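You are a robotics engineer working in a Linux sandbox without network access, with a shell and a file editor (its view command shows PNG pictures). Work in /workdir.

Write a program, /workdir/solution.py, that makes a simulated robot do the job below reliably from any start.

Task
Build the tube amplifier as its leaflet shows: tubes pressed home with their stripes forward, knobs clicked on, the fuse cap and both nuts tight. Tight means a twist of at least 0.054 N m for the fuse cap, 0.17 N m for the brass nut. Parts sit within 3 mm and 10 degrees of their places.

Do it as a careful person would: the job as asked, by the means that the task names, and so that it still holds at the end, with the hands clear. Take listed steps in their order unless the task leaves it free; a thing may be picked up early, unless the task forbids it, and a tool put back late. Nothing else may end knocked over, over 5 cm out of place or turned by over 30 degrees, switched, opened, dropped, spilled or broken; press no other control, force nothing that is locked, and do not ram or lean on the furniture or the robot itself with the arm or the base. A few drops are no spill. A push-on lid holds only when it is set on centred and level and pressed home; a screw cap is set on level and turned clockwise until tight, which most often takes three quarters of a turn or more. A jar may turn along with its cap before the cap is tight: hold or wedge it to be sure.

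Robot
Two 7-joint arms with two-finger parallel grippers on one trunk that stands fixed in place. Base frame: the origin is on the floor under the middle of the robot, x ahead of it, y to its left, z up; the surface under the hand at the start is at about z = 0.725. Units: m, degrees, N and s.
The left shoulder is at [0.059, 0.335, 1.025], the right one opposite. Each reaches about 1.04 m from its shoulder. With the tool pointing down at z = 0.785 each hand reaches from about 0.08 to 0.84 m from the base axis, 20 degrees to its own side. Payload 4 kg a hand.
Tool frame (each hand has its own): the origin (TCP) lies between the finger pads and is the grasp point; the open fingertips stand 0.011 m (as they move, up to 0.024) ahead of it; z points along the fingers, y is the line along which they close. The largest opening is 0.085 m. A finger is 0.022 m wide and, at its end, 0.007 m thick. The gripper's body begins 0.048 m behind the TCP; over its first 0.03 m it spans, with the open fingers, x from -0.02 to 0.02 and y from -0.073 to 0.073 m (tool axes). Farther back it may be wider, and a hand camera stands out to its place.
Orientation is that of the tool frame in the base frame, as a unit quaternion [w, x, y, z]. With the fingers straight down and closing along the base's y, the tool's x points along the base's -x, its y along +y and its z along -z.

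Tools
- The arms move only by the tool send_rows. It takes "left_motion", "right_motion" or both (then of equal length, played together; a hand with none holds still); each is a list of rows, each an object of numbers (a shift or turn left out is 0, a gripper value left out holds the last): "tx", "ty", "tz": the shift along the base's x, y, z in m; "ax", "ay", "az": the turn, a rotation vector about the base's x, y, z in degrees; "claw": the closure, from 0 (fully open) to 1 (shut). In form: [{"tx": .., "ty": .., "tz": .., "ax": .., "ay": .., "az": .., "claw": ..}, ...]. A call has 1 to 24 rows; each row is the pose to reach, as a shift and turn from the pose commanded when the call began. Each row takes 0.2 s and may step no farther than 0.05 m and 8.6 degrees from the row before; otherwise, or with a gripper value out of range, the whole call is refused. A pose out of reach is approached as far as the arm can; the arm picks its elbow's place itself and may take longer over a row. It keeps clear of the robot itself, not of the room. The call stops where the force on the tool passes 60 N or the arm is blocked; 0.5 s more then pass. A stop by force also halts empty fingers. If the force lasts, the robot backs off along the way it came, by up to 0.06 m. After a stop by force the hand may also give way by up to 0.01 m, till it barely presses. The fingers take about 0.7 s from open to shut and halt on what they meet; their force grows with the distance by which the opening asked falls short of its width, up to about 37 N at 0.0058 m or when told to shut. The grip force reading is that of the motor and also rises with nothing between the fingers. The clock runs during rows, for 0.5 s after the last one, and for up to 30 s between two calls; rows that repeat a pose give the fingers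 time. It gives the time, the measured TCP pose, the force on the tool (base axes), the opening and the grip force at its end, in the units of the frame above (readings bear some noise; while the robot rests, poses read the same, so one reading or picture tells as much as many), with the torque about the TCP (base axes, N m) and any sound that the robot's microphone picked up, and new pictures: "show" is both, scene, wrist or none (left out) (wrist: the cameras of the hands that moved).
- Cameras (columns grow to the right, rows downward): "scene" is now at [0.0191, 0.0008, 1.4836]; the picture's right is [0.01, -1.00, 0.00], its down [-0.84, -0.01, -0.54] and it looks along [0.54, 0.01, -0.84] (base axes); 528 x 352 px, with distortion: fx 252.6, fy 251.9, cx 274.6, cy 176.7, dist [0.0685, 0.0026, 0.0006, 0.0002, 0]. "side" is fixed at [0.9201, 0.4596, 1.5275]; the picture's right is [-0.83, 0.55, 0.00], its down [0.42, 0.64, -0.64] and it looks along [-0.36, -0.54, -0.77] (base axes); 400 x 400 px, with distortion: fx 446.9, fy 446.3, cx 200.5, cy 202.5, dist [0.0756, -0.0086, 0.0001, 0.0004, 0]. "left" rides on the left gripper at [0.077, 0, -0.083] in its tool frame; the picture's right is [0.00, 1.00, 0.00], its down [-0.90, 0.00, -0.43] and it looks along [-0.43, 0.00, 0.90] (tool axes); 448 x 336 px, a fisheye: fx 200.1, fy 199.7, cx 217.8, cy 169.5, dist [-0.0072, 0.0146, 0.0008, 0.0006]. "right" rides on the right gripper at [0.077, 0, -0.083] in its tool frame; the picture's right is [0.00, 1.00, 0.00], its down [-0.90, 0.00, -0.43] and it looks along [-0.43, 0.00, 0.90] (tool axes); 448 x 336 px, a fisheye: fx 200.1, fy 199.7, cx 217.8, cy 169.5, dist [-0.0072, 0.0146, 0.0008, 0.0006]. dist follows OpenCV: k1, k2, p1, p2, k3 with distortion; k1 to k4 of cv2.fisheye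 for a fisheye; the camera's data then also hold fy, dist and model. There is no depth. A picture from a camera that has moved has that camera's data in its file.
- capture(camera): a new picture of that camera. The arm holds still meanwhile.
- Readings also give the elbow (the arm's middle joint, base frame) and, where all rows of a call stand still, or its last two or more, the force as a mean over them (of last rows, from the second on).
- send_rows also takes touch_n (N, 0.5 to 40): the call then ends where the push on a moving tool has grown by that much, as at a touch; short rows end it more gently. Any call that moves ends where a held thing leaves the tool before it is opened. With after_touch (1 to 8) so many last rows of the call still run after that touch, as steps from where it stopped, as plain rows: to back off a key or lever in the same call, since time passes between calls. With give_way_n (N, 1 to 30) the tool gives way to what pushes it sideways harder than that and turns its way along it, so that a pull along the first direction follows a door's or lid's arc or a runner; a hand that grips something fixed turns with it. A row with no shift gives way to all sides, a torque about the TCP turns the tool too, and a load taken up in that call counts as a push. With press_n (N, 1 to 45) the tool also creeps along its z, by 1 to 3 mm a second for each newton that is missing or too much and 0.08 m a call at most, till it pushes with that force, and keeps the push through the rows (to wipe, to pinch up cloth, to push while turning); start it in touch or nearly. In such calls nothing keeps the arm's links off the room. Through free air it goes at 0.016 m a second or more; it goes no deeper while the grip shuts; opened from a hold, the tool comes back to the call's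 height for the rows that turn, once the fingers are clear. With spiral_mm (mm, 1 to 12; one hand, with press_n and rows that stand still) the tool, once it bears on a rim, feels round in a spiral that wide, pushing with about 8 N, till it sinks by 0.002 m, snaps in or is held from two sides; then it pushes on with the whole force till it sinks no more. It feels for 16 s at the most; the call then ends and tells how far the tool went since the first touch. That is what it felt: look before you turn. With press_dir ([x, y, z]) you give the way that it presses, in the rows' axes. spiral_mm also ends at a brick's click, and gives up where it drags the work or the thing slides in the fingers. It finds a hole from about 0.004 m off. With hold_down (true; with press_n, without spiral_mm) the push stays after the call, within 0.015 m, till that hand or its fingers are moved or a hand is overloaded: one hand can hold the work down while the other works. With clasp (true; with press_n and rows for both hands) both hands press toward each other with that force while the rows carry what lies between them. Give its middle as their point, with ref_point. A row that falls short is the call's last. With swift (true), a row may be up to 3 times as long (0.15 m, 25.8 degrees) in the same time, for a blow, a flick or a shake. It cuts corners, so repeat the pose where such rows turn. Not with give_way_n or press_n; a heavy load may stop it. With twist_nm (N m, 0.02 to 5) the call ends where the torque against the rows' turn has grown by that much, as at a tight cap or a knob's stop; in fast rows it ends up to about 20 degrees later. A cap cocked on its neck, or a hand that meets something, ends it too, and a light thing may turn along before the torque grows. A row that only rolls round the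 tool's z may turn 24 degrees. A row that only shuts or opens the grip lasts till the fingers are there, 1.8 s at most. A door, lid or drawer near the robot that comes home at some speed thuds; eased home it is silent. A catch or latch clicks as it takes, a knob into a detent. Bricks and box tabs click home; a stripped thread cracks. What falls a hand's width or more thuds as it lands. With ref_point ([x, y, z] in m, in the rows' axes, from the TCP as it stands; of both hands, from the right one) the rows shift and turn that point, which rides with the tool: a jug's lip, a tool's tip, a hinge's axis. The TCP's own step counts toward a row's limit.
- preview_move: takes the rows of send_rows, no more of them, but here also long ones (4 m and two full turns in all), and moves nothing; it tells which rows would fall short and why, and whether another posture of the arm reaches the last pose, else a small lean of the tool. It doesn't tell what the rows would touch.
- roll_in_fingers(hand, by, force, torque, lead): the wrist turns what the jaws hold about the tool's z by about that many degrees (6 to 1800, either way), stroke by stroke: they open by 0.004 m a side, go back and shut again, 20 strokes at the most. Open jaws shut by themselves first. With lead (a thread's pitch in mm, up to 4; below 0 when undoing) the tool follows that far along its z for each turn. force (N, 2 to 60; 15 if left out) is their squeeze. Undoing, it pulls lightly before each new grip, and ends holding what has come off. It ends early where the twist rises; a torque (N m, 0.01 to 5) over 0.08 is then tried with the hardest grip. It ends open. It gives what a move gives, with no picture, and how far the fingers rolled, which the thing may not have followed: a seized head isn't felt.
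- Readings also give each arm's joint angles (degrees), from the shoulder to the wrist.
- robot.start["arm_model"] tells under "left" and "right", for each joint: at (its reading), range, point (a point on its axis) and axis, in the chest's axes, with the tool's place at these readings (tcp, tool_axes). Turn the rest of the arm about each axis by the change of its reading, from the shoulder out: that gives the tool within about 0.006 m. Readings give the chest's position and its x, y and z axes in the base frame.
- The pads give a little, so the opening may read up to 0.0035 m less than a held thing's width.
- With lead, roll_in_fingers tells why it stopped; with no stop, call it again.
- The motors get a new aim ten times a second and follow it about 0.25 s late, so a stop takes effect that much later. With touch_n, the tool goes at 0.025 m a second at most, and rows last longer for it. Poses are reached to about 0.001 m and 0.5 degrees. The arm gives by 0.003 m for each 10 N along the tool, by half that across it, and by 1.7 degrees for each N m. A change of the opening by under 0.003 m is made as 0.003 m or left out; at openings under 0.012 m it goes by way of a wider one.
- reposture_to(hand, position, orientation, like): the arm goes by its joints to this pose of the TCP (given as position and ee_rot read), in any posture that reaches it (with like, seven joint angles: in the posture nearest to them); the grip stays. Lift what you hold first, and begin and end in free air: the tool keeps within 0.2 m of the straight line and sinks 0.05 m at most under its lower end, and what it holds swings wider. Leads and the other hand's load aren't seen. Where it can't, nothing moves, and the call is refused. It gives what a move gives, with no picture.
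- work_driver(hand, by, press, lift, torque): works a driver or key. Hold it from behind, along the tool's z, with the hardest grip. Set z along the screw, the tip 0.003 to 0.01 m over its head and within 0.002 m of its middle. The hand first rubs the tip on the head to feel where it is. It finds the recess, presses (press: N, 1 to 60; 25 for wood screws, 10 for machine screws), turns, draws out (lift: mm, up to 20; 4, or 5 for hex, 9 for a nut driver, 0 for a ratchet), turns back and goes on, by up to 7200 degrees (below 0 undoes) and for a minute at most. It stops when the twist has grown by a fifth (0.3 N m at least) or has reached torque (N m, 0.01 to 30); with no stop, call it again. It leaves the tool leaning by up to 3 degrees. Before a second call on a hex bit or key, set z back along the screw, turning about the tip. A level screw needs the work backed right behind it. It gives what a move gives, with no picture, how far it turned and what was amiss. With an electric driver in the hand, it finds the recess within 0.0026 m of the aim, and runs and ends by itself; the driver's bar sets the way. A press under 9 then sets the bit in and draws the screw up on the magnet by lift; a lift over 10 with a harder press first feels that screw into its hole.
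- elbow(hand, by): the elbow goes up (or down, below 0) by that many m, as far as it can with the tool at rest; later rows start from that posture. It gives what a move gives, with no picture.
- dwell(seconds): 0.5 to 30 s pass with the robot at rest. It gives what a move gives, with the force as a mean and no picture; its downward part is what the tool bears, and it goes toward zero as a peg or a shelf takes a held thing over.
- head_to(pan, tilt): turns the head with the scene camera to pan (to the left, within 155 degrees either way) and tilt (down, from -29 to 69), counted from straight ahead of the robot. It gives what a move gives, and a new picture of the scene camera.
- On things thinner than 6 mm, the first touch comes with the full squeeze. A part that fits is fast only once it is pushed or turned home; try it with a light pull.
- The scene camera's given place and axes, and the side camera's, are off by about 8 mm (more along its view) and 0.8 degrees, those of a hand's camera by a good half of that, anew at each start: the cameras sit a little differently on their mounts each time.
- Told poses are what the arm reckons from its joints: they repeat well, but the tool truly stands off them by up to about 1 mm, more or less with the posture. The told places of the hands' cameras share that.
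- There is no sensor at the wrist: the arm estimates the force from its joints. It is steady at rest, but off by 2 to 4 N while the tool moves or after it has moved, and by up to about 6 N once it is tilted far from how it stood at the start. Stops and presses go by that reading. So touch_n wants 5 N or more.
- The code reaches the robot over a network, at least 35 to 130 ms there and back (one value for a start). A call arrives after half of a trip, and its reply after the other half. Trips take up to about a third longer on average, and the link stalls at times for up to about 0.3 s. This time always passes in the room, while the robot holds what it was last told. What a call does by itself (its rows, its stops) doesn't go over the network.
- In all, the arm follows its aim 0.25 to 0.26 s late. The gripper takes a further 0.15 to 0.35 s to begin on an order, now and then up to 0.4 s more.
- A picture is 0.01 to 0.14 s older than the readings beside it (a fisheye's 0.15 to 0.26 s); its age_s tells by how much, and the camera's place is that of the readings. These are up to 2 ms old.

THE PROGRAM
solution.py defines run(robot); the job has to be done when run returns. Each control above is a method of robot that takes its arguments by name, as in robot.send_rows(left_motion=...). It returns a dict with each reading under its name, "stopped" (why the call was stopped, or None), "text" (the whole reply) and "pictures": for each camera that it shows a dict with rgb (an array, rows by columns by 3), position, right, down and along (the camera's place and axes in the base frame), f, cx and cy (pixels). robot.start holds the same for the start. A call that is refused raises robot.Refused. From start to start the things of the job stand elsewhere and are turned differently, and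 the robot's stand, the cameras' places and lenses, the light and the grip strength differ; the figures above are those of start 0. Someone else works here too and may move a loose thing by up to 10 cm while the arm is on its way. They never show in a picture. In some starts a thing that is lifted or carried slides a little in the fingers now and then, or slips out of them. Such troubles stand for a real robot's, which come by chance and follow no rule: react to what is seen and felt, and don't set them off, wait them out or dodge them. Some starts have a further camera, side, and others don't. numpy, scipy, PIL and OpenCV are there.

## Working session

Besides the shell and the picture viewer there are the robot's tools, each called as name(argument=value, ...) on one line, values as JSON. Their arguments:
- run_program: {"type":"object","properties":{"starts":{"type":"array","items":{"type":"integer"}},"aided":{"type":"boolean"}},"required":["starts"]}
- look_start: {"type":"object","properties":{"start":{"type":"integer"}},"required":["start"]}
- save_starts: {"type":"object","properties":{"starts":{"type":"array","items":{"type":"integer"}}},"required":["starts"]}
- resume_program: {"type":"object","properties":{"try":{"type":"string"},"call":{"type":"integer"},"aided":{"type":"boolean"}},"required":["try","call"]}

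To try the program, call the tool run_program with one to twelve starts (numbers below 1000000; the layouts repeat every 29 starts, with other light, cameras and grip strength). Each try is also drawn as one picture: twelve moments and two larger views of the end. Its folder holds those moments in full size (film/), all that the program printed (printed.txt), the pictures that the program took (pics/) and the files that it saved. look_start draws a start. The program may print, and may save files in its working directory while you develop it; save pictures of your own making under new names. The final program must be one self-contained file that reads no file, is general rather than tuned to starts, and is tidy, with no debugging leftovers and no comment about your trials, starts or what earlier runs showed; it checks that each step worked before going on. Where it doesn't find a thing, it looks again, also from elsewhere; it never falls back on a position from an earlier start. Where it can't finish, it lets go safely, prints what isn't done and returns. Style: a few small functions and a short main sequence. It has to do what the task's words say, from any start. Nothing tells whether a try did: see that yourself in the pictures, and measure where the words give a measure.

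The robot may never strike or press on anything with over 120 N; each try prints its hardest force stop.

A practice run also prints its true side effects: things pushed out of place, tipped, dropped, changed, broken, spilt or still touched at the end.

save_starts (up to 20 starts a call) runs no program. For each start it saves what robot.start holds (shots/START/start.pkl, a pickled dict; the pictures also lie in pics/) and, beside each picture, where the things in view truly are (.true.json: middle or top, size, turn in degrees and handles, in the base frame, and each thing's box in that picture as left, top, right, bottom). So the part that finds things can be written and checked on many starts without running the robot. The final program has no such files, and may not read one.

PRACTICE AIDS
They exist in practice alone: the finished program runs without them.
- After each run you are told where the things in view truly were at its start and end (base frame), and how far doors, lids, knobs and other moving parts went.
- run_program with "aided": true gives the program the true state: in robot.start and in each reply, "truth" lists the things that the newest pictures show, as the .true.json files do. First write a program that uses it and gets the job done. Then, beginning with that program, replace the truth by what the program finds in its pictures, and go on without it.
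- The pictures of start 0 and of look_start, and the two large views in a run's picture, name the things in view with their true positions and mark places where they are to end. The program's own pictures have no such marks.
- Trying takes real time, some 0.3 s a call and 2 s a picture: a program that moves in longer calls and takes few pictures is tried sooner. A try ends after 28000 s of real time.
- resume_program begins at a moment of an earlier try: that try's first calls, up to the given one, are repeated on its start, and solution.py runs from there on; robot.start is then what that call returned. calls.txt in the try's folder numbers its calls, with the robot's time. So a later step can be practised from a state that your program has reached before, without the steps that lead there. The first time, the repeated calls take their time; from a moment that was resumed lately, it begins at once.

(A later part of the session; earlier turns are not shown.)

```bash
cd /workdir && cat src/d_chassis.py src/e_space.py src/f_parts.py
```

```text
# The chassis's frame: origin on its top plate amid the sockets, x to the right, y to the back.
TABLE_Z, MAT_Z, DECK_Z = 0.725, 0.735, 0.7708
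DECK_X, DECK_FRONT, DECK_BACK = 0.1292, -0.0695, 0.0795
SOCKETS = [np.array([x, 0, 0.014]) for x in (-0.064, -0.022, 0.022, 0.064)]
SHAFTS = [np.array([x, -0.047, 0]) for x in (-0.060, 0, 0.060)]
STUDS = [np.array([x, 0, 0.051]) for x in (-0.117, 0.117)]
FUSE_HOLDER = np.array([0.075, 0.055, 0.022])
TRANSFORMER = np.array([-0.030, 0.055, 0.034])

PIN_HOLES = np.array([0.0088 * heading(a) for a in np.arange(22.5, 360, 45)])
DIAL_TICKS = np.array([0.0155 * heading(a) for a in np.arange(-45, 226, 27)])
SPOTS = ([(p, PIN_HOLES, 0.04) for p in SOCKETS] + [(p, DIAL_TICKS, 0.012) for p in SHAFTS]
         + [(np.array([p[0], -0.0218, 0]), np.zeros((1, 3)), 0.06) for p in SOCKETS])
EDGES = ([(np.array([s * DECK_X, y, -0.0006]), s * X) for s in (-1, 1) for y in np.r_[-0.06:-0.01:4j, 0.015:0.07:4j]]
         + [(np.array([x, DECK_FRONT, -0.001]), -Y) for x in (-0.12, -0.1, -0.08, -0.04, -0.02, 0.02, 0.04, 0.08, 0.1, 0.12)]
         + [(np.array([x, DECK_BACK, -0.0008]), Y) for x in np.r_[-0.12:-0.09:3j, 0.02:0.12:7j]])


def plane_grid(at, axes, half_x, half_y, cell):
    """Points of a plane; rows run along its y, columns along its x."""
    xs, ys = (np.arange(-round(h / cell), round(h / cell) + 1) * cell for h in (half_x, half_y))
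    return at + xs[None, :, None] * axes[:, 0] + ys[:, None, None] * axes[:, 1]


def match_pattern(image, grid, pattern, half, yaws):
    """The best place and yaw of pattern(x, y) in a picture of a level grid, and its score."""
    cell = grid[0, 1, 0] - grid[0, 0, 0]
    best = (-np.inf,)
    for yaw in yaws:
        local = plane_grid(np.zeros(3), turn(UP, -yaw), half, half, cell)
        template = pattern(local[..., 0], local[..., 1]).astype(np.float32)
        score = cv2.filter2D(image, -1, template / np.abs(template).sum(), borderType=cv2.BORDER_CONSTANT)
        if score.max() > best[0]:
            best = (score.max(), grid[np.unravel_index(score.argmax(), score.shape)], yaw)
    return best


def deck_pattern(x, y):
    """Light where the top plate is, dark just round it and at the transformer and the fuse holder."""
    outside = np.maximum(np.abs(x) - DECK_X, np.maximum(DECK_FRONT - y, y - DECK_BACK))
    dark = (((outside > 0) & (outside < 0.012)) | (np.hypot(x - FUSE_HOLDER[0], y - FUSE_HOLDER[1]) < 0.009)
            | ((np.abs(x - TRANSFORMER[0]) < 0.034) & (np.abs(y - TRANSFORMER[1]) < 0.02)))
    light = (outside < 0) & ~dark & ((outside > -0.02) | (y > 0.025))
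    return light / light.sum() - dark / dark.sum()


def search_chassis(view, near, reach, yaws, cell):
    grid = plane_grid(np.r_[near[:2], DECK_Z], np.eye(3), reach + 0.17, reach + 0.17, cell)
    blue = view.sample(grid)[..., 2]
    _, at, yaw = match_pattern(np.minimum(blue / np.percentile(blue, 93), 1), grid, deck_pattern, 0.17, yaws)
    return at, turn(UP, yaw)


def find_spot(view, at, axes, dots, least, reach):
    """The pixel where a group of dark dots best fits, near a point of the chassis."""
    cell, margin = 0.0003, np.abs(dots).max() + 0.004
    grid = plane_grid(at, axes, margin + reach, margin + reach, cell)
    patch = np.log(view.sample(grid)[..., 1] + 8)
    darkness = np.clip(cv2.GaussianBlur(patch, (0, 0), 7) - cv2.GaussianBlur(patch, (0, 0), 2), -3 * least, 5 * least)
    middle, n = len(grid) // 2, int(reach / cell)
    shifts = np.round(dots[:, :2] / cell).astype(int) + middle
    score = np.mean([darkness[v - n:v + n + 1, u - n:u + n + 1] for u, v in shifts], 0)
    v, u = np.unravel_index(score.argmax(), score.shape)
    if score.max() > least and 0 < min(u, v) and max(u, v) < 2 * n:
        weight = np.maximum(score - 0.8 * score.max(), 0) * (np.hypot(*np.ogrid[-v:2 * n + 1 - v, -u:2 * n + 1 - u]) < 4)
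        v, u = (np.array(ndimage.center_of_mass(weight)) - n) * cell
        return view.project(at + axes @ [u, v, 0])


def find_edge(view, at, outward, along, reach):
    """The pixel where the light top plate ends, and the edge's normal in the picture."""
    grid = plane_grid(at, np.c_[outward, along], reach + 0.002, 0.004, 0.0002)
    profile = ((view.sample(grid)[..., 2] / 255) ** 2.2).mean(0)
    drop = -ndimage.gaussian_filter1d(profile, 3, order=1)
    i = drop.argmax()
    if 9 < i < len(drop) - 10 and profile[i + 10] < 0.7 * profile[i - 10] and profile[i - 10] > 0.03:
        point = grid[len(grid) // 2, i]
        tangent = unit(view.project(point + 0.002 * along) - view.project(point))
        return view.project(point), np.array([-tangent[1], tangent[0]])


def chassis_marks(view, pose, reach, in_sight):
    """Rows (point of the chassis, its pixel, the direction in which that pixel is known), and how many could be had."""
    at, axes = pose
    spots, edges = ([mark for mark in marks if in_sight(view, at + axes @ mark[0])] for marks in (SPOTS, EDGES))
    rows = []
    for point, dots, least in spots:
        pixel = find_spot(view, at + axes @ point, axes, dots, least, reach)
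        if pixel is not None:
            rows += [np.r_[point, pixel, direction] for direction in np.eye(2) * (1.5 if len(dots) > 1 else 1)]
    for point, outward in edges:
        found = find_edge(view, at + axes @ point, axes @ outward, axes @ cross(UP, outward), reach)
        rows += [np.r_[point, found[0], 0.6 * found[1]]] if found else []
    return np.reshape(rows, (-1, 7)), 2 * len(spots) + len(edges)


def fit_chassis(views, marks, pose, spread, mounts=()):
    """The pose that fits the marks best, and how many of them agree. spread tells how far it may turn and shift.
    The cameras' mounts that are given are fitted in place, and each view may be a little off on its own."""
    scale = np.r_[spread, np.tile([0.01] * 3 + [0.004] * 3, len(mounts)), np.tile([0.0012] * 3 + [0.0004] * 3, len(views))]
    x = np.r_[np.zeros(6), np.ravel(mounts), np.zeros(6 * len(views))]

    def misses(view, rows, change):
        points = pose[0] + change[3:6] + rows[:, :3] @ (rotmat(change[:3]) @ pose[1]).T
        return np.sum((view.project(points, view.mount + change[6:]) - rows[:, 3:5]) * rows[:, 5:], 1)

    for tolerance in (5, 3, 2, 1, 0.5, 0.4, 0.4):
        normal, agreeing = np.diag((0.3 / scale) ** 2), 0
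        slope = normal @ x
        for number, (view, rows) in enumerate(zip(views, marks), 1 + len(mounts)):
            blocks = [0, number] + [i + 1 for i, mount in enumerate(mounts) if mount is view.mount]
            index = (6 * np.array(blocks)[:, None] + np.arange(6)).ravel()
            miss = misses(view, rows, x[index[:12]])
            J = np.array([misses(view, rows, x[index[:12]] + step) - miss for step in 1e-6 * np.eye(12)]) / 1e-6
            J = np.r_[J, J[6:]][:len(index)]
            weighted = J / (1 + (miss / tolerance) ** 2)
            normal[np.ix_(index, index)] += weighted @ J.T
            slope[index] += weighted @ miss
            agreeing += np.sum(np.abs(miss) < 1)
        x -= np.linalg.solve(normal, slope)
        for mount, fitted in zip(mounts, x[6:].reshape(-1, 6)):
            mount[:] = fitted
    return (pose[0] + x[3:6], rotmat(x[:3]) @ pose[1]), agreeing


def deck_colour(views, pose):
    points = pose[0] + np.array([[[x, y, 0] for x in (-0.1, -0.09, 0.09, 0.1) for y in (-0.05, -0.03, 0.03)]]) @ pose[1].T
    return np.median(np.concatenate([view.sample(points)[view.shows(points)] for view in views]), 0)


class Solid:
    """A box, or a cylinder about its z, by its middle, axes and half sizes. A loose one may be nudged at need."""

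    def __init__(self, at, axes, half, cylinder=False, loose=False):
        self.at, self.axes, self.half = np.asarray(at, float), axes, np.asarray(half, float)
        self.cylinder, self.loose = cylinder, loose

    def moved(self, pose):
        return Solid(pose[0] + pose[1] @ self.at, pose[1] @ self.axes, self.half, self.cylinder, self.loose)

    def distance(self, points):
        local = (points - self.at) @ self.axes
        if self.cylinder:
            beyond = np.stack([np.hypot(local[..., 0], local[..., 1]), np.abs(local[..., 2])], -1) - self.half[1:]
        else:
            beyond = np.abs(local) - self.half
        return np.linalg.norm(np.maximum(beyond, 0), axis=-1) + np.minimum(beyond.max(-1), 0)


def box(low, high):
    return Solid(np.add(low, high) / 2, np.eye(3), np.subtract(high, low) / 2)


def post(foot, radius, height):
    return Solid(np.asarray(foot) + UP * height / 2, np.eye(3), [radius, radius, abs(height) / 2], True)


def hand_balls(opening):
    """Balls (x, y, z, radius in the tool's frame) that fill the gripper, its camera and the wrist."""
    y, tip = opening / 2, tip_ahead(opening)
    half = [(x, y + 0.0035, tip - back, 0.0042) for x in (-0.0078, 0, 0.0078) for back in (0.0035, 0.011, 0.019, 0.027)]
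    half += [(x, y + out, tip - back, 0.009) for x in (-0.007, 0.007)
             for out, back in ((0.007, 0.038), (0.012, 0.048), (0.023, 0.049))]
    half += [(x, out, z, 0.012) for x in (-0.009, 0.009)
             for out, z in ((0.008, -0.060), (y / 2 + 0.018, tip - 0.062), (y / 2 + 0.040, tip - 0.066))]
    half += [(0, y / 4 + 0.047, -0.085, 0.017), (-0.05, 0.009, -0.074, 0.014), (-0.048, 0.008, -0.094, 0.015),
             (0.082, 0.013, -0.099, 0.02), (0.08, 0.032, -0.101, 0.018), (0.058, 0.02, -0.118, 0.024)]
    middle = [(0, 0, -0.094, 0.037), (0, 0, -0.12, 0.042), (0, 0, -0.16, 0.047), (0, 0, -0.21, 0.05),
              (0, 0, -0.26, 0.06), (0, 0, -HAND, 0.08)]
    return np.vstack([half, np.multiply(half, [1, -1, 1, 1]), middle])


def placed(balls, at, axes):
    return np.c_[at + balls[:, :3] @ axes.T, balls[:, 3]]


def hand_solids(arm):
    return [solid.moved((arm.at, arm.axes)) for solid in (
        box([-0.012, -arm.opening / 2 - 0.008, -0.02], [0.012, arm.opening / 2 + 0.008, 0.024]),
        box([-0.021, -0.073, -0.1], [0.021, 0.073, -0.015]), box([-0.064, -0.025, -0.11], [0, 0.025, -0.06]),
        box([0, -0.05, -0.14], [0.102, 0.05, -0.079]), post([0, 0, -0.06], 0.05, -0.33))]


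def carried_balls(arm):
    """Balls that fill the hand and what it holds."""
    balls = hand_balls(arm.opening)
    if arm.hold:
        size = arm.hold.kind.size
        radius, long = np.median(size) / 2, size.argmax()
        along = np.linspace(-1, 1, 9) * (size[long] / 2 - radius / 2)
        balls = np.r_[balls, np.c_[arm.hold.at + along[:, None] * arm.hold.axes[:, long], np.full(9, radius)]]
    return balls


def clearances(balls, poses, solids):
    """For each pose of the tool (rows) and each solid (columns), the least gap between the balls and the solid."""
    points = np.array([at + balls[:, :3] @ axes.T for at, axes in poses])
    low, high = points.min((0, 1)), points.max((0, 1))
    gaps = np.full((len(poses), len(solids)), 0.05)
    for i, solid in enumerate(solids):
        if np.linalg.norm(solid.at - np.clip(solid.at, low, high)) < np.linalg.norm(solid.half) + 0.1:
            gaps[:, i] = np.minimum(0.05, (solid.distance(points) - balls[:, 3]).min(1))
    return gaps


OVER_DECK = box([-0.137, DECK_FRONT, -0.035], [0.137, DECK_BACK, 0.05])


def chassis_solids():
    return ([box([-0.137, DECK_FRONT - 0.002, -0.035], [0.137, DECK_BACK, 0]),
             box(TRANSFORMER - [0.034, 0.018, TRANSFORMER[2]], TRANSFORMER + [0.034, 0.018, 0]),
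             post(FUSE_HOLDER, 0.007, -FUSE_HOLDER[2])]
            + [post(p, 0.018, -p[2]) for p in SOCKETS] + [post(p, 0.003, -p[2]) for p in STUDS]
            + [post(p, 0.003, 0.015) for p in SHAFTS])


# The mat's frame: origin under its middle on the floor, x away from the robot, y to the left.
GROUND = [box([-1, -1, 0.5], [1, 1, TABLE_Z]), box([-0.14, -0.27, TABLE_Z], [0.14, 0.27, MAT_Z])]
PLATE_RESTS = [box([0.06, y - 0.004, MAT_Z], [0.13, y + 0.004, 0.747]) for y in (-0.09, 0.09)]
RACK = box([-0.003, 0.154, MAT_Z], [0.129, 0.266, 0.751])
RACK_TOP = [box([low, 0.156, MAT_Z], [high, 0.264, 0.751]) for low, high in ((-0.002, 0.009), (0.031, 0.094), (0.116, 0.128))]
FUSE_STAND = post([0.105, -0.24, MAT_Z], 0.009, 0.012)
ROOM = [box([-1, -0.8, 0.5], [1, -0.58, 2]), box([0.24, -0.6, 1.15], [0.5, 0.6, 1.4]),
        Solid([0.262, 0, 0.85], turn(Y, 27), [0.02, 0.215, 0.155])]
OFF_LIMITS = [box([0.177, -0.235, 0.5], [0.6, 0.235, 1]), box([-1, -1, 0.5], [-0.395, 1, 1]), box([-1, -1, 0.5], [1, -0.56, 1])]
CLUTTER = [box([-0.17, side * 0.45 - 0.17, 0.5], [0.45, side * 0.45 + 0.17, 0.785]) for side in (-1, 1)]
UNSEEN = box([-2, -2, 0], [2, 2, 0.83])


def raised(arm, pose, height):
    """The pose lifted to a height, and drawn towards the shoulder as far as the arm needs."""
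    at, axes = pose
    at = np.r_[at[:2], max(at[2], height)]
    while at[2] > pose[0][2] and arm.joints_for(at, axes)[1] > 0.722:
        at = at + 0.005 * unit((arm.shoulder - at) * [1, 1, 0])
    return at, axes


def route(arm, goal):
    """Poses along the lowest way to a goal that clears everything known: up, across and down."""
    def way(height, step):
        first, last = raised(arm, arm.aim, height), raised(arm, goal, height)
        return straight(arm.aim, first, step) + arm.swing(first, last, step) + straight(last, goal, step)

    balls, solids = carried_balls(arm), [UNSEEN] + arm.cell.in_the_way() + hand_solids(arm.other)
    rise = np.r_[0.6, [0.2] * (len(solids) - 1)]
    ends = clearances(balls, [arm.aim, goal], solids) - 0.002
    best = (-np.inf, None)
    for height in (0, 0.80, 0.83, 0.86, 0.89, 0.92, 0.95, 0.99, 1.03, 1.08):
        poses = way(height, 0.012)
        away = np.linalg.norm(np.array([at for at, _ in poses])[:, None] - [arm.aim[0], goal[0]], axis=2)
        spare = (clearances(balls, poses, solids) - np.minimum((ends + rise * away[..., None]).min(1), 0.02)).min()
        if spare > best[0] + 0.001:
            best = (spare, height)
        if spare >= 0:
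            break
    return way(best[1], 0.045)


def parking(arm):
    return np.array([0.42, 0.36 * arm.side, 0.94]), down(-30 * arm.side)


def untangle(arm):
    """Go to the parking place by the joints."""
    arm.line(*raised(arm, arm.aim, 0.97))
    at, axes = parking(arm)
    arm.cell.reply = arm.robot.reposture_to(hand=arm.name, position=at.tolist(), like=arm.joints_for(at, axes)[0].tolist(),
                                            orientation=np.roll(Rotation.from_matrix(axes).as_quat(), 1).tolist())
    arm.aim = arm.at, arm.axes


def travel(arm, at, axes, alone=True):
    """Go to a pose; alone, the other arm first gets out of the way."""
    if alone:
        park(arm.other)
    for _ in range(3):
        if arm.tangled():
            untangle(arm)
        stopped = arm.glide(route(arm, (at, axes)))
        if rows_between((arm.at, arm.axes), (at, axes), 0.002, 1) > 1:
            arm.rest()
        if rows_between((arm.at, arm.axes), (at, axes), 0.003, 1.5) < 1:
            return
        if stopped:
            break
    raise Trouble(f'the {arm.name} hand did not get to {at.round(3)}')


def preset(arm, opening):
< truncated lines 293-467 >
...face for surface, _, _ in patches]).astype(np.float32)
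        self.material = np.concatenate([[list(MATERIALS).index(m)] * len(s) for s, m, _ in patches])
        self.weight = np.concatenate([[w] * len(s) for s, _, w in patches]).astype(np.float32)
        self.lines = np.vstack(lines).astype(np.float32)
        rings = hull or [(size[0] / 2, -size[2] / 2), (size[0] / 2, size[2] / 2)]
        self.hull = (np.array([r * heading(a) + z * UP for r, z in rings for a in range(0, 360, 24)]) / 1000 if self.round
                     else np.array([[x, y, z] for x in np.linspace(-1, 1, 11) for y in (-1, 1) for z in (-1, 1)]) * self.size / 2)


def cover_kind():
    surface, lines = box_model([74, 42, 40], 7)
    return Kind('cover', (74, 42, 40), [('red', 22, 0)], [(surface, 'red', 1.3), (box_model([84, 52, 50], 9)[0], 'red', -0.5)], [lines])


def tube_kind(name, width, height, base, glass):
    foot, top = -height / 2, height / 2
    glass = [(r, foot + z) for r, z in glass]
    patches = [(turned_surface(drum(15.5, foot + 12.4, foot + 31.4)[:3], 6), base, 1.7),
               (turned_surface(drum(19.5, foot + 9, foot + 31.4)[:3], 7), base, -0.85),
               (turned_surface(drum(6, foot + 40, top - 19)[1:3], 5), 'black', 1.7),
               (turned_surface(drum(11, foot + 42, top - 21)[1:3], 7), 'black', -0.55),
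               (turned_surface(glass[-4:], 5), 'grey', 1.2), (turned_surface(drum(7, foot + 2, foot + 12)[:3], 6), 'grey', 0.4)]
    lines = [turned_lines(drum(15.5, foot + 12.4, foot + 31.4)), turned_lines(glass, False),
             turned_lines([(6.3, foot + 41), (6.3, top - 19)]), turned_lines([(0, foot), (3.5, foot + 1), (3.5, foot + 4)], False)]
    return Kind(name, (width, width, height), [(base, 14, foot + 22)], patches, lines,
                [(4, foot), (15.5, foot + 12.4), (15.5, foot + 31.4)] + glass[1:-1])


def plate_kind():
    surface, lines = box_model([258, 56, 5], 7)
    holes = [(side * x, radius) for side in (-1, 1) for x, radius in ((22, 17.5), (64, 21.3), (117, 3.4))]
    through = np.any([np.hypot(surface[:, 0] - x, surface[:, 1]) < radius for x, radius in holes], 0)
    patches = [(surface[~through], 'steel', 1.5), (surface[through], 'steel', -0.5), (box_model([268, 66, 5], 12)[0], 'steel', -0.4)]
    return Kind('guard plate', (258, 56, 5), [('steel', 22, 0)], patches,
                [lines] + [circle(radius, z) + np.eye(13)[0] * x for x, radius in holes for z in (-2.5, 2.5)])


COVER = cover_kind()
FUSE = Kind('fuse', (6, 6, 32), [('white', 6, 0)],
            body('white', 3, -16, 16, 2.5) + [(turned_surface(drum(11, -22, 22), 6), 'white', -0.25)], [turned_lines(drum(3, -16, 16))])
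FUSE_END = Kind('fuse', (6, 6, 32), [], body('white', 3, 10, 16, 2), [turned_lines(drum(3, 10, 16)), turned_lines([(2.9, -2), (2.9, 10)])])
STAND = Kind('stand', (18, 18, 32), [], body('mat', 9, -16, -4, 4, -1), [turned_lines(drum(9, -16, -4)), FUSE_END.lines])
CAP = Kind('fuse cap', (20, 20, 20), [('orange', 6, 10), ('black', 10, 0)], body('black', 9.8, -10, 10, 4)
           + [(turned_surface([(6.5, 10), (0, 10)], 3), material, weight) for material, weight in (('black', -1.7), ('orange', 1.3))],
           [turned_lines(drum(9.8, -10, 10)), circle(6.2, 10)])
SMALL_TUBE = tube_kind('small tube', 32, 77, 'brown', [(14.3, 33), (14.3, 66), (11.5, 73), (5, 77), (0, 77.5)])
LARGE_TUBE = tube_kind('large tube', 38, 98, 'black', [(14, 33), (18.3, 50), (19, 64), (13.3, 83), (12.8, 88), (11.5, 93), (6, 98), (0, 98.5)])
SPACER = Kind('spacer', (15, 15, 34), [('white', 7, 0)], body('white', 7.5, -17, 17, 3.5),
              [turned_lines(drum(7.5, -17, 17)), circle(3, 17), circle(3, -17)])
PLATE = plate_kind()
NUT = Kind('nut', (22, 22, 12), [('brass', 10, 0)], body('brass', 11, -6, 6, 4),
           [turned_lines(drum(11, -6, 6)), circle(2.8, 6), circle(2.8, -6)])
KNOB = Kind('knob', (24, 24, 17), [('black', 11, 0)], body('black', 11.8, -8.5, 8.5, 4), [turned_lines(drum(11.8, -8.5, 8.5))])
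TUBES, SYMMETRIC = (SMALL_TUBE, LARGE_TUBE), (FUSE, SPACER, PLATE, NUT)
FASTENED = TUBES + (KNOB, CAP, NUT)


class Part:
    """A part and its pose. merit tells how well pictures bore it out: about 1 as a rule, and about 0.5 or less for a mistake."""

    def __init__(self, kind, at, axes, merit=0.0):
        self.kind, self.at, self.axes, self.merit, self.examined = kind, at, axes, merit, False

    @property
    def tilt(self):
        return angle_between(self.axes[:, 2], UP)

    def moved(self, pose):
        return Part(self.kind, pose[0] + pose[1] @ self.at, pose[1] @ self.axes, self.merit)

    def solid(self):
        return Solid(self.at, self.axes, self.kind.size / 2, self.kind.round, loose=True)


def colour_match(kind, places, frames, views):
    """For each pose, how much area (mm², mean of the views) has the part's colours, and what share of its area that is."""
    places, frames, normals = places.astype(np.float32), frames.astype(np.float32), kind.surface[:, 3:]
    points = places[:, None] + kind.surface[:, :3] / 1000 @ frames.transpose(0, 2, 1)
    area = whole = 0
    for view in views:
        towards = unit(view.pose()[0] - places).astype(np.float32)
        facing = np.einsum('nij,ni->nj', frames, towards) @ normals.T
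        weights = np.maximum(facing, 0) * kind.weight
        if kind is SPACER:
            skyward = 2 * facing * (frames[:, 2] @ normals.T) / (normals ** 2).sum(1) - towards[:, 2:]
            weights *= np.clip(0.5 + skyward, 0, 1)
        uv, rows = view.project(points), len(view.rgb)
        row = np.clip(uv[..., 1], 0, rows - 1) + (rows * kind.material).astype(np.float32)
        area = area + (weights * cv2.remap(view.evidence, uv[..., 0], row, cv2.INTER_LINEAR)).sum(1) / 1000
        whole = whole + np.abs(weights).sum(1)
    return area / len(views), area / (whole + 1e-9)


def edge_match(kind, places, frames, views):
    """For each pose, what length (mm, mean of the views) of the part's lines shows as edges, and what share that is."""
    lines, length, whole = kind.lines, 0, 0
    for view in views:
        eye = np.einsum('nij,ni->nj', frames, view.pose()[0] - places).astype(np.float32) * 1000
        first, second = (eye @ n.T > (n * lines[:, :3]).sum(1) for n in (lines[:, 6:9], lines[:, 9:12]))
        pose, line = np.nonzero((first != second) | (first & (lines[:, 12] > 0)))
        ends = np.stack([lines[line, :3], lines[line, :3] + lines[line, 3:6] / 10], 1) / 1000
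        uv = view.project((places[pose, None] + ends @ frames[pose].transpose(0, 2, 1)).astype(np.float32))
        run = (uv[:, 1] - uv[:, 0]) @ [1, 1j] * (10 / view.focal[0] * np.linalg.norm(eye, axis=1))[pose]
        seen = ndimage.map_coordinates(view.edges, uv[:, 0, ::-1].T, order=1)
        length = length + np.bincount(pose, -(seen * np.conj(run) ** 2).real / (np.abs(run) + 1e-6), len(places))
        whole = whole + np.bincount(pose, np.abs(run), len(places))
    return length / len(views), length / (whole + 1e-9)


def afloat(kind, places, frames, floors):
    """For each pose, the gap between the part and what it would rest on; below 0 where it is sunk in."""
    points = places[:, None] + kind.hull @ frames.transpose(0, 2, 1)
    reach = np.linalg.norm(places - places[0], axis=1).max() + kind.size.max() / 2
    near = [floor for floor in floors if floor.distance(np.r_[places[0, :2], floor.at[2]]) < reach]
    return np.min([floor.distance(points).min(1) for floor in near or floors], 0)


def evolve(score, places, frames, shift, twist, rounds, keep):
    """Improve the poses by random shifts and turns (spreads along the base's axes) that shrink from round to round."""
    random, scores = np.random.default_rng(0), score(places, frames)
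    for step in 0.62 ** np.arange(rounds):
        best = np.argsort(-scores)[:keep]
        size = (len(best), 240 // keep, 3)
        steps = step * random.uniform(0.2, 1.3, size[:2] + (1,))
        places = places[best, None] + random.normal(size=size) * shift * steps * (np.arange(size[1]) > 0)[:, None]
        turns = random.normal(size=size) * np.radians(twist) * steps * (np.arange(size[1]) > 0)[:, None]
        frames = Rotation.from_rotvec(turns.reshape(-1, 3)).as_matrix().reshape(size + (3,)) @ frames[best, None]
        scores = score(places.reshape(-1, 3), frames.reshape(-1, 3, 3)).reshape(size[:2])
        pick = np.arange(len(best)), scores.argmax(1)
        places, frames, scores = places[pick], frames[pick], scores[pick]
    return places, frames


def rated(kind, at, axes, views):
    poses = kind, at[None], axes[None], views
    usual = 0.8 if kind in TUBES + (FUSE_END, SPACER) else 1.12
    return Part(kind, at, axes, (colour_match(*poses)[1][0] + 1.3 * edge_match(*poses)[1][0]) / usual)


def scorer(kind, views, floors, lines):
    """A function that scores poses by their colours, by their lines with this weight, and by how they rest."""
    area = kind.size.max() * kind.width * 1e6

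    def score(places, frames):
        askew = np.abs(frames[:, 2, 2]) * np.sqrt(1 - np.minimum(frames[:, 2, 2] ** 2, 1))
        doubt = 0.25 * np.tanh(np.abs(afloat(kind, places, frames, floors)) / 0.005) ** 1.5 + 0.06 * np.minimum(askew / 0.2, 1)
        doubt += 0.01 * (1 - frames[:, 2, 2]) + 0.3 * (frames[:, 2, 2] < -0.5) * (kind in TUBES)
        total = colour_match(kind, places, frames, views)[0] / area - doubt
        return total + lines * edge_match(kind, places, frames, views)[0] / np.sqrt(area) if lines else total

    return score


def settle(kind, places, frames, views, floors):
    """The best pose near these."""
    places, frames = evolve(scorer(kind, views, floors, 0.6), places, frames, 0.002, 7, 3, min(len(places), 16))
    places, frames = evolve(scorer(kind, views, floors, 1.2), places, frames, 0.001, 4, 5, min(len(places), 3))
    best = scorer(kind, views, floors, 1.2)(places, frames).argmax()
    return rated(kind, places[best], frames[best], views)


def resting_poses(kind, near, reach, floors, height, count):
    """Random poses of such a part on the floors, with the point at this height on its axis near a place."""
    random = np.random.default_rng(1)
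    tilts = random.choice([0, 0, 0, 90, 90, 90, 90, 180, 20, 35, 55, 75, 105, 150], count)
    angles = np.c_[random.uniform(0, 360, count), tilts, random.choice([0, 90], count)]
    frames = Rotation.from_euler('ZYZ', angles, degrees=True).as_matrix()
    places = near + random.normal(size=(count, 3)) * [reach / 2, reach / 2, 0] - frames[:, :, 2] * height / 1000
    places[:, 2] = near[2] + kind.height
    for _ in range(4):
        places[:, 2] -= afloat(kind, places, frames, floors)
    return places, frames


def fit_part(kind, views, near, reach, floors, height=0, guess=None):
    """The best pose of such a part, lying anyhow with the point at this height on its axis near a place."""
    places, frames = resting_poses(kind, near, reach, floors, height, 1200)
    places, frames = evolve(scorer(kind, views, floors, 0), places, frames, reach / 3, 14, 3, 16)
    if guess:
        places[-1], frames[-1] = guess.at, guess.axes
    return settle(kind, places, frames, views, floors)


def polish(part, views, shift):
    """The part, shifted a little so that its lines lie on the edges in the views."""
    def score(places, frames):
        return edge_match(part.kind, places, frames, views)[0]

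    return Part(part.kind, evolve(score, part.at[None], part.axes[None], shift, 0, 4, 1)[0][0], part.axes)


def material_map(view, material):
    return np.split(view.evidence, len(MATERIALS))[list(MATERIALS).index(material)] / np.float32(1000)


def mosaic(views, grid, material):
    """The evidence for a material at a grid of points, mostly from the nearest views."""
    total = weight = 0
    for view in views:
        nearness = (3 * np.linalg.norm(grid - view.pose()[0], axis=-1)) ** -6
        total = total + nearness * view.sample(grid, material_map(view, material))
        weight = weight + nearness * view.sample(grid, view.clear)
    return (total / (weight + 0.003)).astype(np.float32)


def blobs(views, sign, grid, known):
    """Places (strength, point) of a level grid where there is a blob of a material, and none of the known solids."""
    material, radius, _ = sign
    free = np.all([solid.distance(grid * [1, 1, 0] + UP * solid.at[2]) > 0.004 for solid in known], 0)
    image = np.where(free, mosaic(views, grid, material), np.float32(-0.6))
    strength = cv2.GaussianBlur(image, (0, 0), radius / 5) - cv2.GaussianBlur(image, (0, 0), radius / 1.5)
    tops = (strength == cv2.dilate(strength, np.ones((7, 7)))) & (strength > 0.2) & free
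    steps = [np.round(1.25 * radius * heading(angle)[:2]).astype(int) for angle in range(0, 180, 10)]
    ridge = np.max([np.minimum(np.roll(strength, step, (0, 1)), np.roll(strength, -step, (0, 1))) for step in steps], 0)
    return list(zip((strength - 0.8 * np.maximum(ridge, 0))[tops], grid[tops]))


def best_views(views, point, count, screens):
    """A few near views that show the point from different sides, past the screens."""
    def cost(view):
        way = view.pose()[0] - point
        around = point + np.array([[heading(a) * 0.012 for a in range(0, 360, 60)]])
        alike = sum(max(0, 1 - angle_between(way, other.pose()[0] - point) / 35) for other in chosen)
        hidden = 1 - view.sample(around, view.clear).mean() + 0.3 * screened(point, view.pose()[0], screens)
        return np.linalg.norm(way) + 0.15 * alike + hidden

    chosen = []
    for _ in range(min(count, len(views))):
        view = min((view for view in views if view not in chosen), key=cost)
        chosen += [view] if cost(view) < 0.8 or not chosen else []
    return chosen


def pointer_shows(knob, end, views):
    """Above 0 where this end (1 or -1) of a knob shows a white pointer, below 0 where it shows none."""
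    spokes = np.array([[heading(a) * r for r in np.arange(0.004, 0.0095, 0.001)] for a in range(0, 360, 6)])
    face = knob.at + (spokes + UP * end * KNOB.height / 2) @ knob.axes.T
    total = 0
    for view in views:
        facing = unit(view.pose()[0] - knob.at) @ knob.axes[:, 2] * end
        light = np.median(np.log(view.sample(face)[..., 2] + 10), 1)
        streak = light - np.maximum(np.roll(light, 6), np.roll(light, -6))
        total += max(facing - 0.3, 0) * view.sample(face, view.clear).mean() * np.clip(streak.max() - 0.25, -0.2, 0.4)
    return total


def mouth_shows(cover, views):
    """How much darker the cover's lower face looks on the side nearer to a camera; about 0 for a closed face."""
    face = plane_grid(cover.at - cover.axes[:, 2] * COVER.height / 2, cover.axes, 0.022, 0.014, 0.001)
    contrasts = [0]
    for view in views:
        way = unit(face[14, 22] - view.pose()[0]) @ cover.axes
        if way[2] > 0.25 and view.sample(face, view.clear).mean() > 0.9:
            red = np.log(view.sample(face)[..., 0] + 8)
            contrasts.append(np.sign(way[1]) * (np.median(red[-8:]) - np.median(red[:8])))
    return max(contrasts)
```

```bash
cd /workdir && tail -n 45 src/e_space.py && sed -n 1,135p src/f_parts.py
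```

```text
            break
    raise Trouble(f'the {arm.name} hand did not get to {at.round(3)}')


def preset(arm, opening):
    """Set empty fingers to an opening, after rising as far as they need to meet nothing."""
    if abs(arm.opening - opening) > 0.001:
        balls = np.vstack([hand_balls(each) for each in np.linspace(arm.opening, opening, 6)])
        poses = [raised(arm, arm.aim, arm.aim[0][2] + rise) for rise in np.arange(0, 0.12, 0.01)]
        gaps = clearances(balls, poses, arm.cell.obstacles() if arm.cell.chassis else GROUND).min(1)
        if first := np.argmax(np.minimum(gaps, 0.005)):
            arm.line(*poses[first], step=0.015)
        arm.set_opening(opening)


def park(arm):
    if np.linalg.norm(arm.at - parking(arm)[0]) > 0.01:
        travel(arm, *parking(arm), alone=False)


def screened(point, eye, screens):
    """How far the screens come into the sight of a point from the eye: 0 not at all, 1 and more where they hide it."""
    way = point + np.arange(0.012, 0.13, 0.008)[:, None] * unit(eye - point)
    return max([np.clip(1 - solid.distance(way).min() / 0.012, 0, 2) for solid in screens], default=0)


def viewpoint(arm, target, distance, azimuth=None, slant=10.0, unlike=(), screens=()):
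    """A clear, easy pose whose camera shows the target past the screens, from about this azimuth and slant,
    and not as the views unlike."""
    balls, solids, now = carried_balls(arm), arm.cell.in_the_way(), angle_about(UP, X, arm.aim[1][:, 0])
    wish = -UP if azimuth is None else -turn(cross(UP, heading(azimuth)), slant) @ UP
    choices = []
    for turned, lean, farther in product(range(0, 360, 15), (-28, -15, 0, 12, 25, 38, 50), (0, 0.03, 0.07, 0.13)):
        axes = down(turned, 25.5 - lean)
        along = axes @ CAMERA_ALONG
        cost = ((angle_between(along, wish) - slant * (azimuth is None)) / 12) ** 2 + (wrap(turned - now) / 150) ** 2
        cost += farther / 0.02 + sum(max(0, 32 - angle_between(along, target - view.told_at)) / 4 for view in unlike)
        choices.append((cost, target - axes @ CAMERA_AT - along * (distance + farther), axes))
    best = (np.inf, None)
    for cost, at, axes in sorted(choices, key=lambda choice: choice[0]):
        if cost < best[0]:
            cost += 2 * arm.strain(at, axes) + 9 * screened(target, at + axes @ CAMERA_AT, screens)
            if cost < best[0] and clearances(balls, [(at, axes)], solids).min() > 0.015:
                best = (cost, (at, axes))
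    return best[1]


# Colours as log red/green, log blue/green and log green against the top plate's colour: mean, then spread.
TONES = {
    'mat': [(-0.47, -0.10, -0.8, 0.06, 0.05, 0.4), (-0.17, -0.17, -0.7, 0.12, 0.05, 0.35)],
    'wood': [(0.11, -0.18, -0.25, 0.03, 0.045, 0.25), (0.17, -0.28, -0.5, 0.035, 0.05, 0.3), (0.2, -0.38, -1.1, 0.04, 0.08, 0.3)],
    'plain': [(0.0, 0.0, 0.0, 0.035, 0.04, 0.22)],
    'cloth': [(0.56, -0.42, -0.9, 0.05, 0.06, 0.2), (0.62, -0.54, -1.4, 0.06, 0.09, 0.35), (0.35, -0.33, -0.7, 0.1, 0.07, 0.25)],
    'black': [(-0.04, 0.11, -1.1, 0.04, 0.04, 0.35), (0.02, 0.02, -1.5, 0.05, 0.05, 0.35), (0.05, -0.14, -2.1, 0.15, 0.11, 0.4)],
    'steel': [(-0.035, 0.11, -0.2, 0.035, 0.05, 0.4), (0.0, 0.04, -0.7, 0.035, 0.05, 0.35)],
    'brass': [(0.22, -0.98, -0.55, 0.05, 0.13, 0.35), (0.25, -1.3, -1.5, 0.17, 0.22, 0.45), (0.06, -0.65, 0.05, 0.08, 0.17, 0.16)],
    'orange': [(0.52, -0.51, -0.55, 0.05, 0.07, 0.22), (0.58, -0.66, -1.1, 0.06, 0.12, 0.3)],
    'red': [(0.77, 0.01, -1.2, 0.09, 0.05, 0.2), (0.55, 0.04, -0.9, 0.11, 0.05, 0.2), (0.86, -0.15, -1.8, 0.13, 0.12, 0.35)],
    'brown': [(0.4, -0.16, -1.35, 0.06, 0.07, 0.22), (0.24, 0.0, -0.9, 0.07, 0.05, 0.26), (0.48, -0.3, -1.85, 0.07, 0.09, 0.3)],
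}
# For each material, the tones that speak for it and those that speak against it.
MATERIALS = {
    'black': ('black', 'mat wood plain cloth red brown'), 'steel': ('steel', 'mat wood plain cloth black'),
    'brass': ('brass', 'mat wood cloth'), 'orange': ('orange', 'wood brass brown red black'),
    'red': ('red', 'wood cloth brown black'), 'brown': ('brown', 'wood cloth red black mat'),
    'white': ('steel plain', 'mat wood cloth black'), 'grey': ('black steel', 'mat wood cloth red'),
    'mat': ('mat', 'wood plain cloth black'), 'floor': ('mat wood plain', 'cloth black brass red brown'),
}


def evidence(view, white, hidden):
    """For each material a map from -1000 (something else) to 1000, one above the other; 0 where the picture is hidden."""
    smooth = cv2.GaussianBlur(view.rgb, (0, 0), 0.7) + 4
    red, green, blue = np.log(smooth / (white + 4).astype(np.float32)).transpose(2, 0, 1)
    features, grain = (red - green, blue - green, green), (1.5 / smooth[..., 1]) ** 2
    density = dict.fromkeys(TONES, 0)
    for name, tones in TONES.items():
        for tone in tones:
            variances = [spread ** 2 + grain for spread in tone[3:]]
            distance = sum((f - mean) ** 2 / v for f, mean, v in zip(features, tone, variances))
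            density[name] += (1 + distance / 12) ** -7.5 / np.sqrt(np.prod(variances, 0))
    odds = [[sum(density[name] for name in names.split()) for names in sides] for sides in MATERIALS.values()]
    maps = [cv2.GaussianBlur((pro - con - 3) / (pro + con + 3) * ~hidden, (0, 0), 1.0) for pro, con in odds]
    return np.int16(1000 * np.vstack(maps))


def hidden_by(view, balls):
    """Which pixels lie outside the lens's circle or behind the balls (x, y, z, radius)."""
    outside = np.hypot(*(np.indices(view.rgb.shape[:2]) - view.centre[::-1, None, None])) > 212
    hidden, (at, axes) = np.uint8(outside & view.fisheye), view.pose()
    for ball, pixel in zip(balls, view.project(balls[:, :3])):
        distance = np.linalg.norm(ball[:3] - at)
        if (ball[:3] - at) @ axes[:, 2] > max(0.3 * distance, ball[3]):
            cv2.circle(hidden, np.round(pixel).astype(int), int(view.focal[0] * np.arcsin(ball[3] / distance) + 2), 1, -1)
    return hidden > 0


def edge_map(view, hidden):
    """The edges of a picture, as vectors of length up to 1 whose angle is twice that of the edge's normal."""
    logs = np.log(cv2.GaussianBlur(view.rgb, (0, 0), 0.7) + 14)
    slope = cv2.Scharr(logs, -1, 1, 0) / 32 + 1j * cv2.Scharr(logs, -1, 0, 1) / 32
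    doubled = (slope ** 2).mean(2) + 2 * ((slope - slope.mean(2, keepdims=True)) ** 2).mean(2)
    strength = np.sqrt(np.abs(doubled)).astype(np.float32)
    doubled *= ~hidden / (strength + 1e-6) / (cv2.dilate(strength, np.ones((5, 5))) + 0.03)
    return doubled.astype(np.complex64)


def studied(view, white, balls):
    """The view, with its maps of materials, of edges and of what the balls leave clear."""
    hidden = hidden_by(view, balls)
    view.evidence, view.edges, view.clear = evidence(view, white, hidden), edge_map(view, hidden), np.float32(~hidden)
    return view


def turned_surface(profile, step):
    """Rows (point, normal times area) of a profile of pairs (radius, height) that is turned about z."""
    rows = []
    for (r0, z0), (r1, z1) in zip(profile, profile[1:]):
        count = max(round(np.hypot(r1 - r0, z1 - z0) / step), 1)
        for share in (np.arange(count) + 0.5) / count:
            radius, z = r0 + share * (r1 - r0), z0 + share * (z1 - z0)
            around = max(round(2 * np.pi * radius / step), 4)
            area = 2 * np.pi * radius / around / count
            rows += [np.r_[radius * out + z * UP, (out * (z1 - z0) - UP * (r1 - r0)) * area]
                     for out in map(heading, (np.arange(around) + share) * 360 / around)]
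    return np.array(rows)


def turned_lines(profile, creases=True):
    """Rows (point, direction times length, the normals on both sides, whether it shows off the outline too)."""
    rows, spans = [], list(zip(profile, profile[1:]))
    for angle in range(0, 360, 15):
        out, normals = heading(angle), []
        for (r0, z0), (r1, z1) in spans:
            normals.append(out * (z1 - z0) - UP * (r1 - r0))
            sides = [heading(angle + half) * (z1 - z0) - UP * (r1 - r0) for half in (-7.5, 7.5)]
            count, run = int(np.ceil(abs(z1 - z0) / 5)), out * (r1 - r0) + UP * (z1 - z0)
            rows += [np.r_[out * r0 + UP * z0 + run * (i + 0.5) / count, run / count, *sides, 0] for i in range(count)]
        rows += [np.r_[out * r + UP * z, cross(UP, out) * r * np.radians(15), before, after, creases]
                 for (r, z), before, after in zip(profile[1:], normals, normals[1:])]
    return np.array(rows)


def drum(radius, low, high):
    return [(0, low), (radius, low), (radius, high), (0, high)]


def body(material, radius, low, high, step, weight=1.0):
    """Patches (surface, material, weight) that ask for a material in a cylinder, and for none of it just outside."""
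    smaller = radius * (radius + high - low) / (radius + 4) / (radius + high - low + 12)
    return [(turned_surface(drum(radius, low, high), step), material, 1.7 * weight),
            (turned_surface(drum(radius + 4, low - 4, high + 4), 1.3 * step), material, -1.45 * smaller * weight)]


def circle(radius, z):
    """The line of a circle on an end face."""
    return turned_lines([(radius + 1, z), (radius, z), (radius - 1, z)][::1 if z > 0 else -1])


def box_model(size, step):
    """The surface and the lines of a box."""
    surface, lines = [], []
    for axis in range(3):
        u, v, w = np.roll(np.diag(size), -axis, 0)
        along, across = ((np.arange(n) + 0.5) / n - 0.5 for n in np.ceil(np.linalg.norm([u, v], axis=1) / step))
        surface += [np.r_[a * u + b * v + side * w / 2, side * cross(u, v) / len(along) / len(across)]
                    for a in along for b in across for side in (-1, 1)]
        lines += [np.r_[a * u + i * v / 2 + j * w / 2, u / len(along), i * v, j * w, 1]
                  for a in along for i in (-1, 1) for j in (-1, 1)]
    return np.array(surface), np.array(lines)


class Kind:
    """A kind of part, given in mm. Its frame lies in its middle, with z up as it is built in.
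    signs (material, radius, height on its axis) are the blobs by which it is first noticed."""

    def __init__(self, name, size, signs, patches, lines, hull=None):
        self.name, self.size, self.signs, self.round = name, np.array(size) / 1000, signs, size[0] == size[1]
        self.width, self.height = self.size[1:]
        self.surface = np.vstack([surface for surface, _, _ in patches]).astype(np.float32)
```

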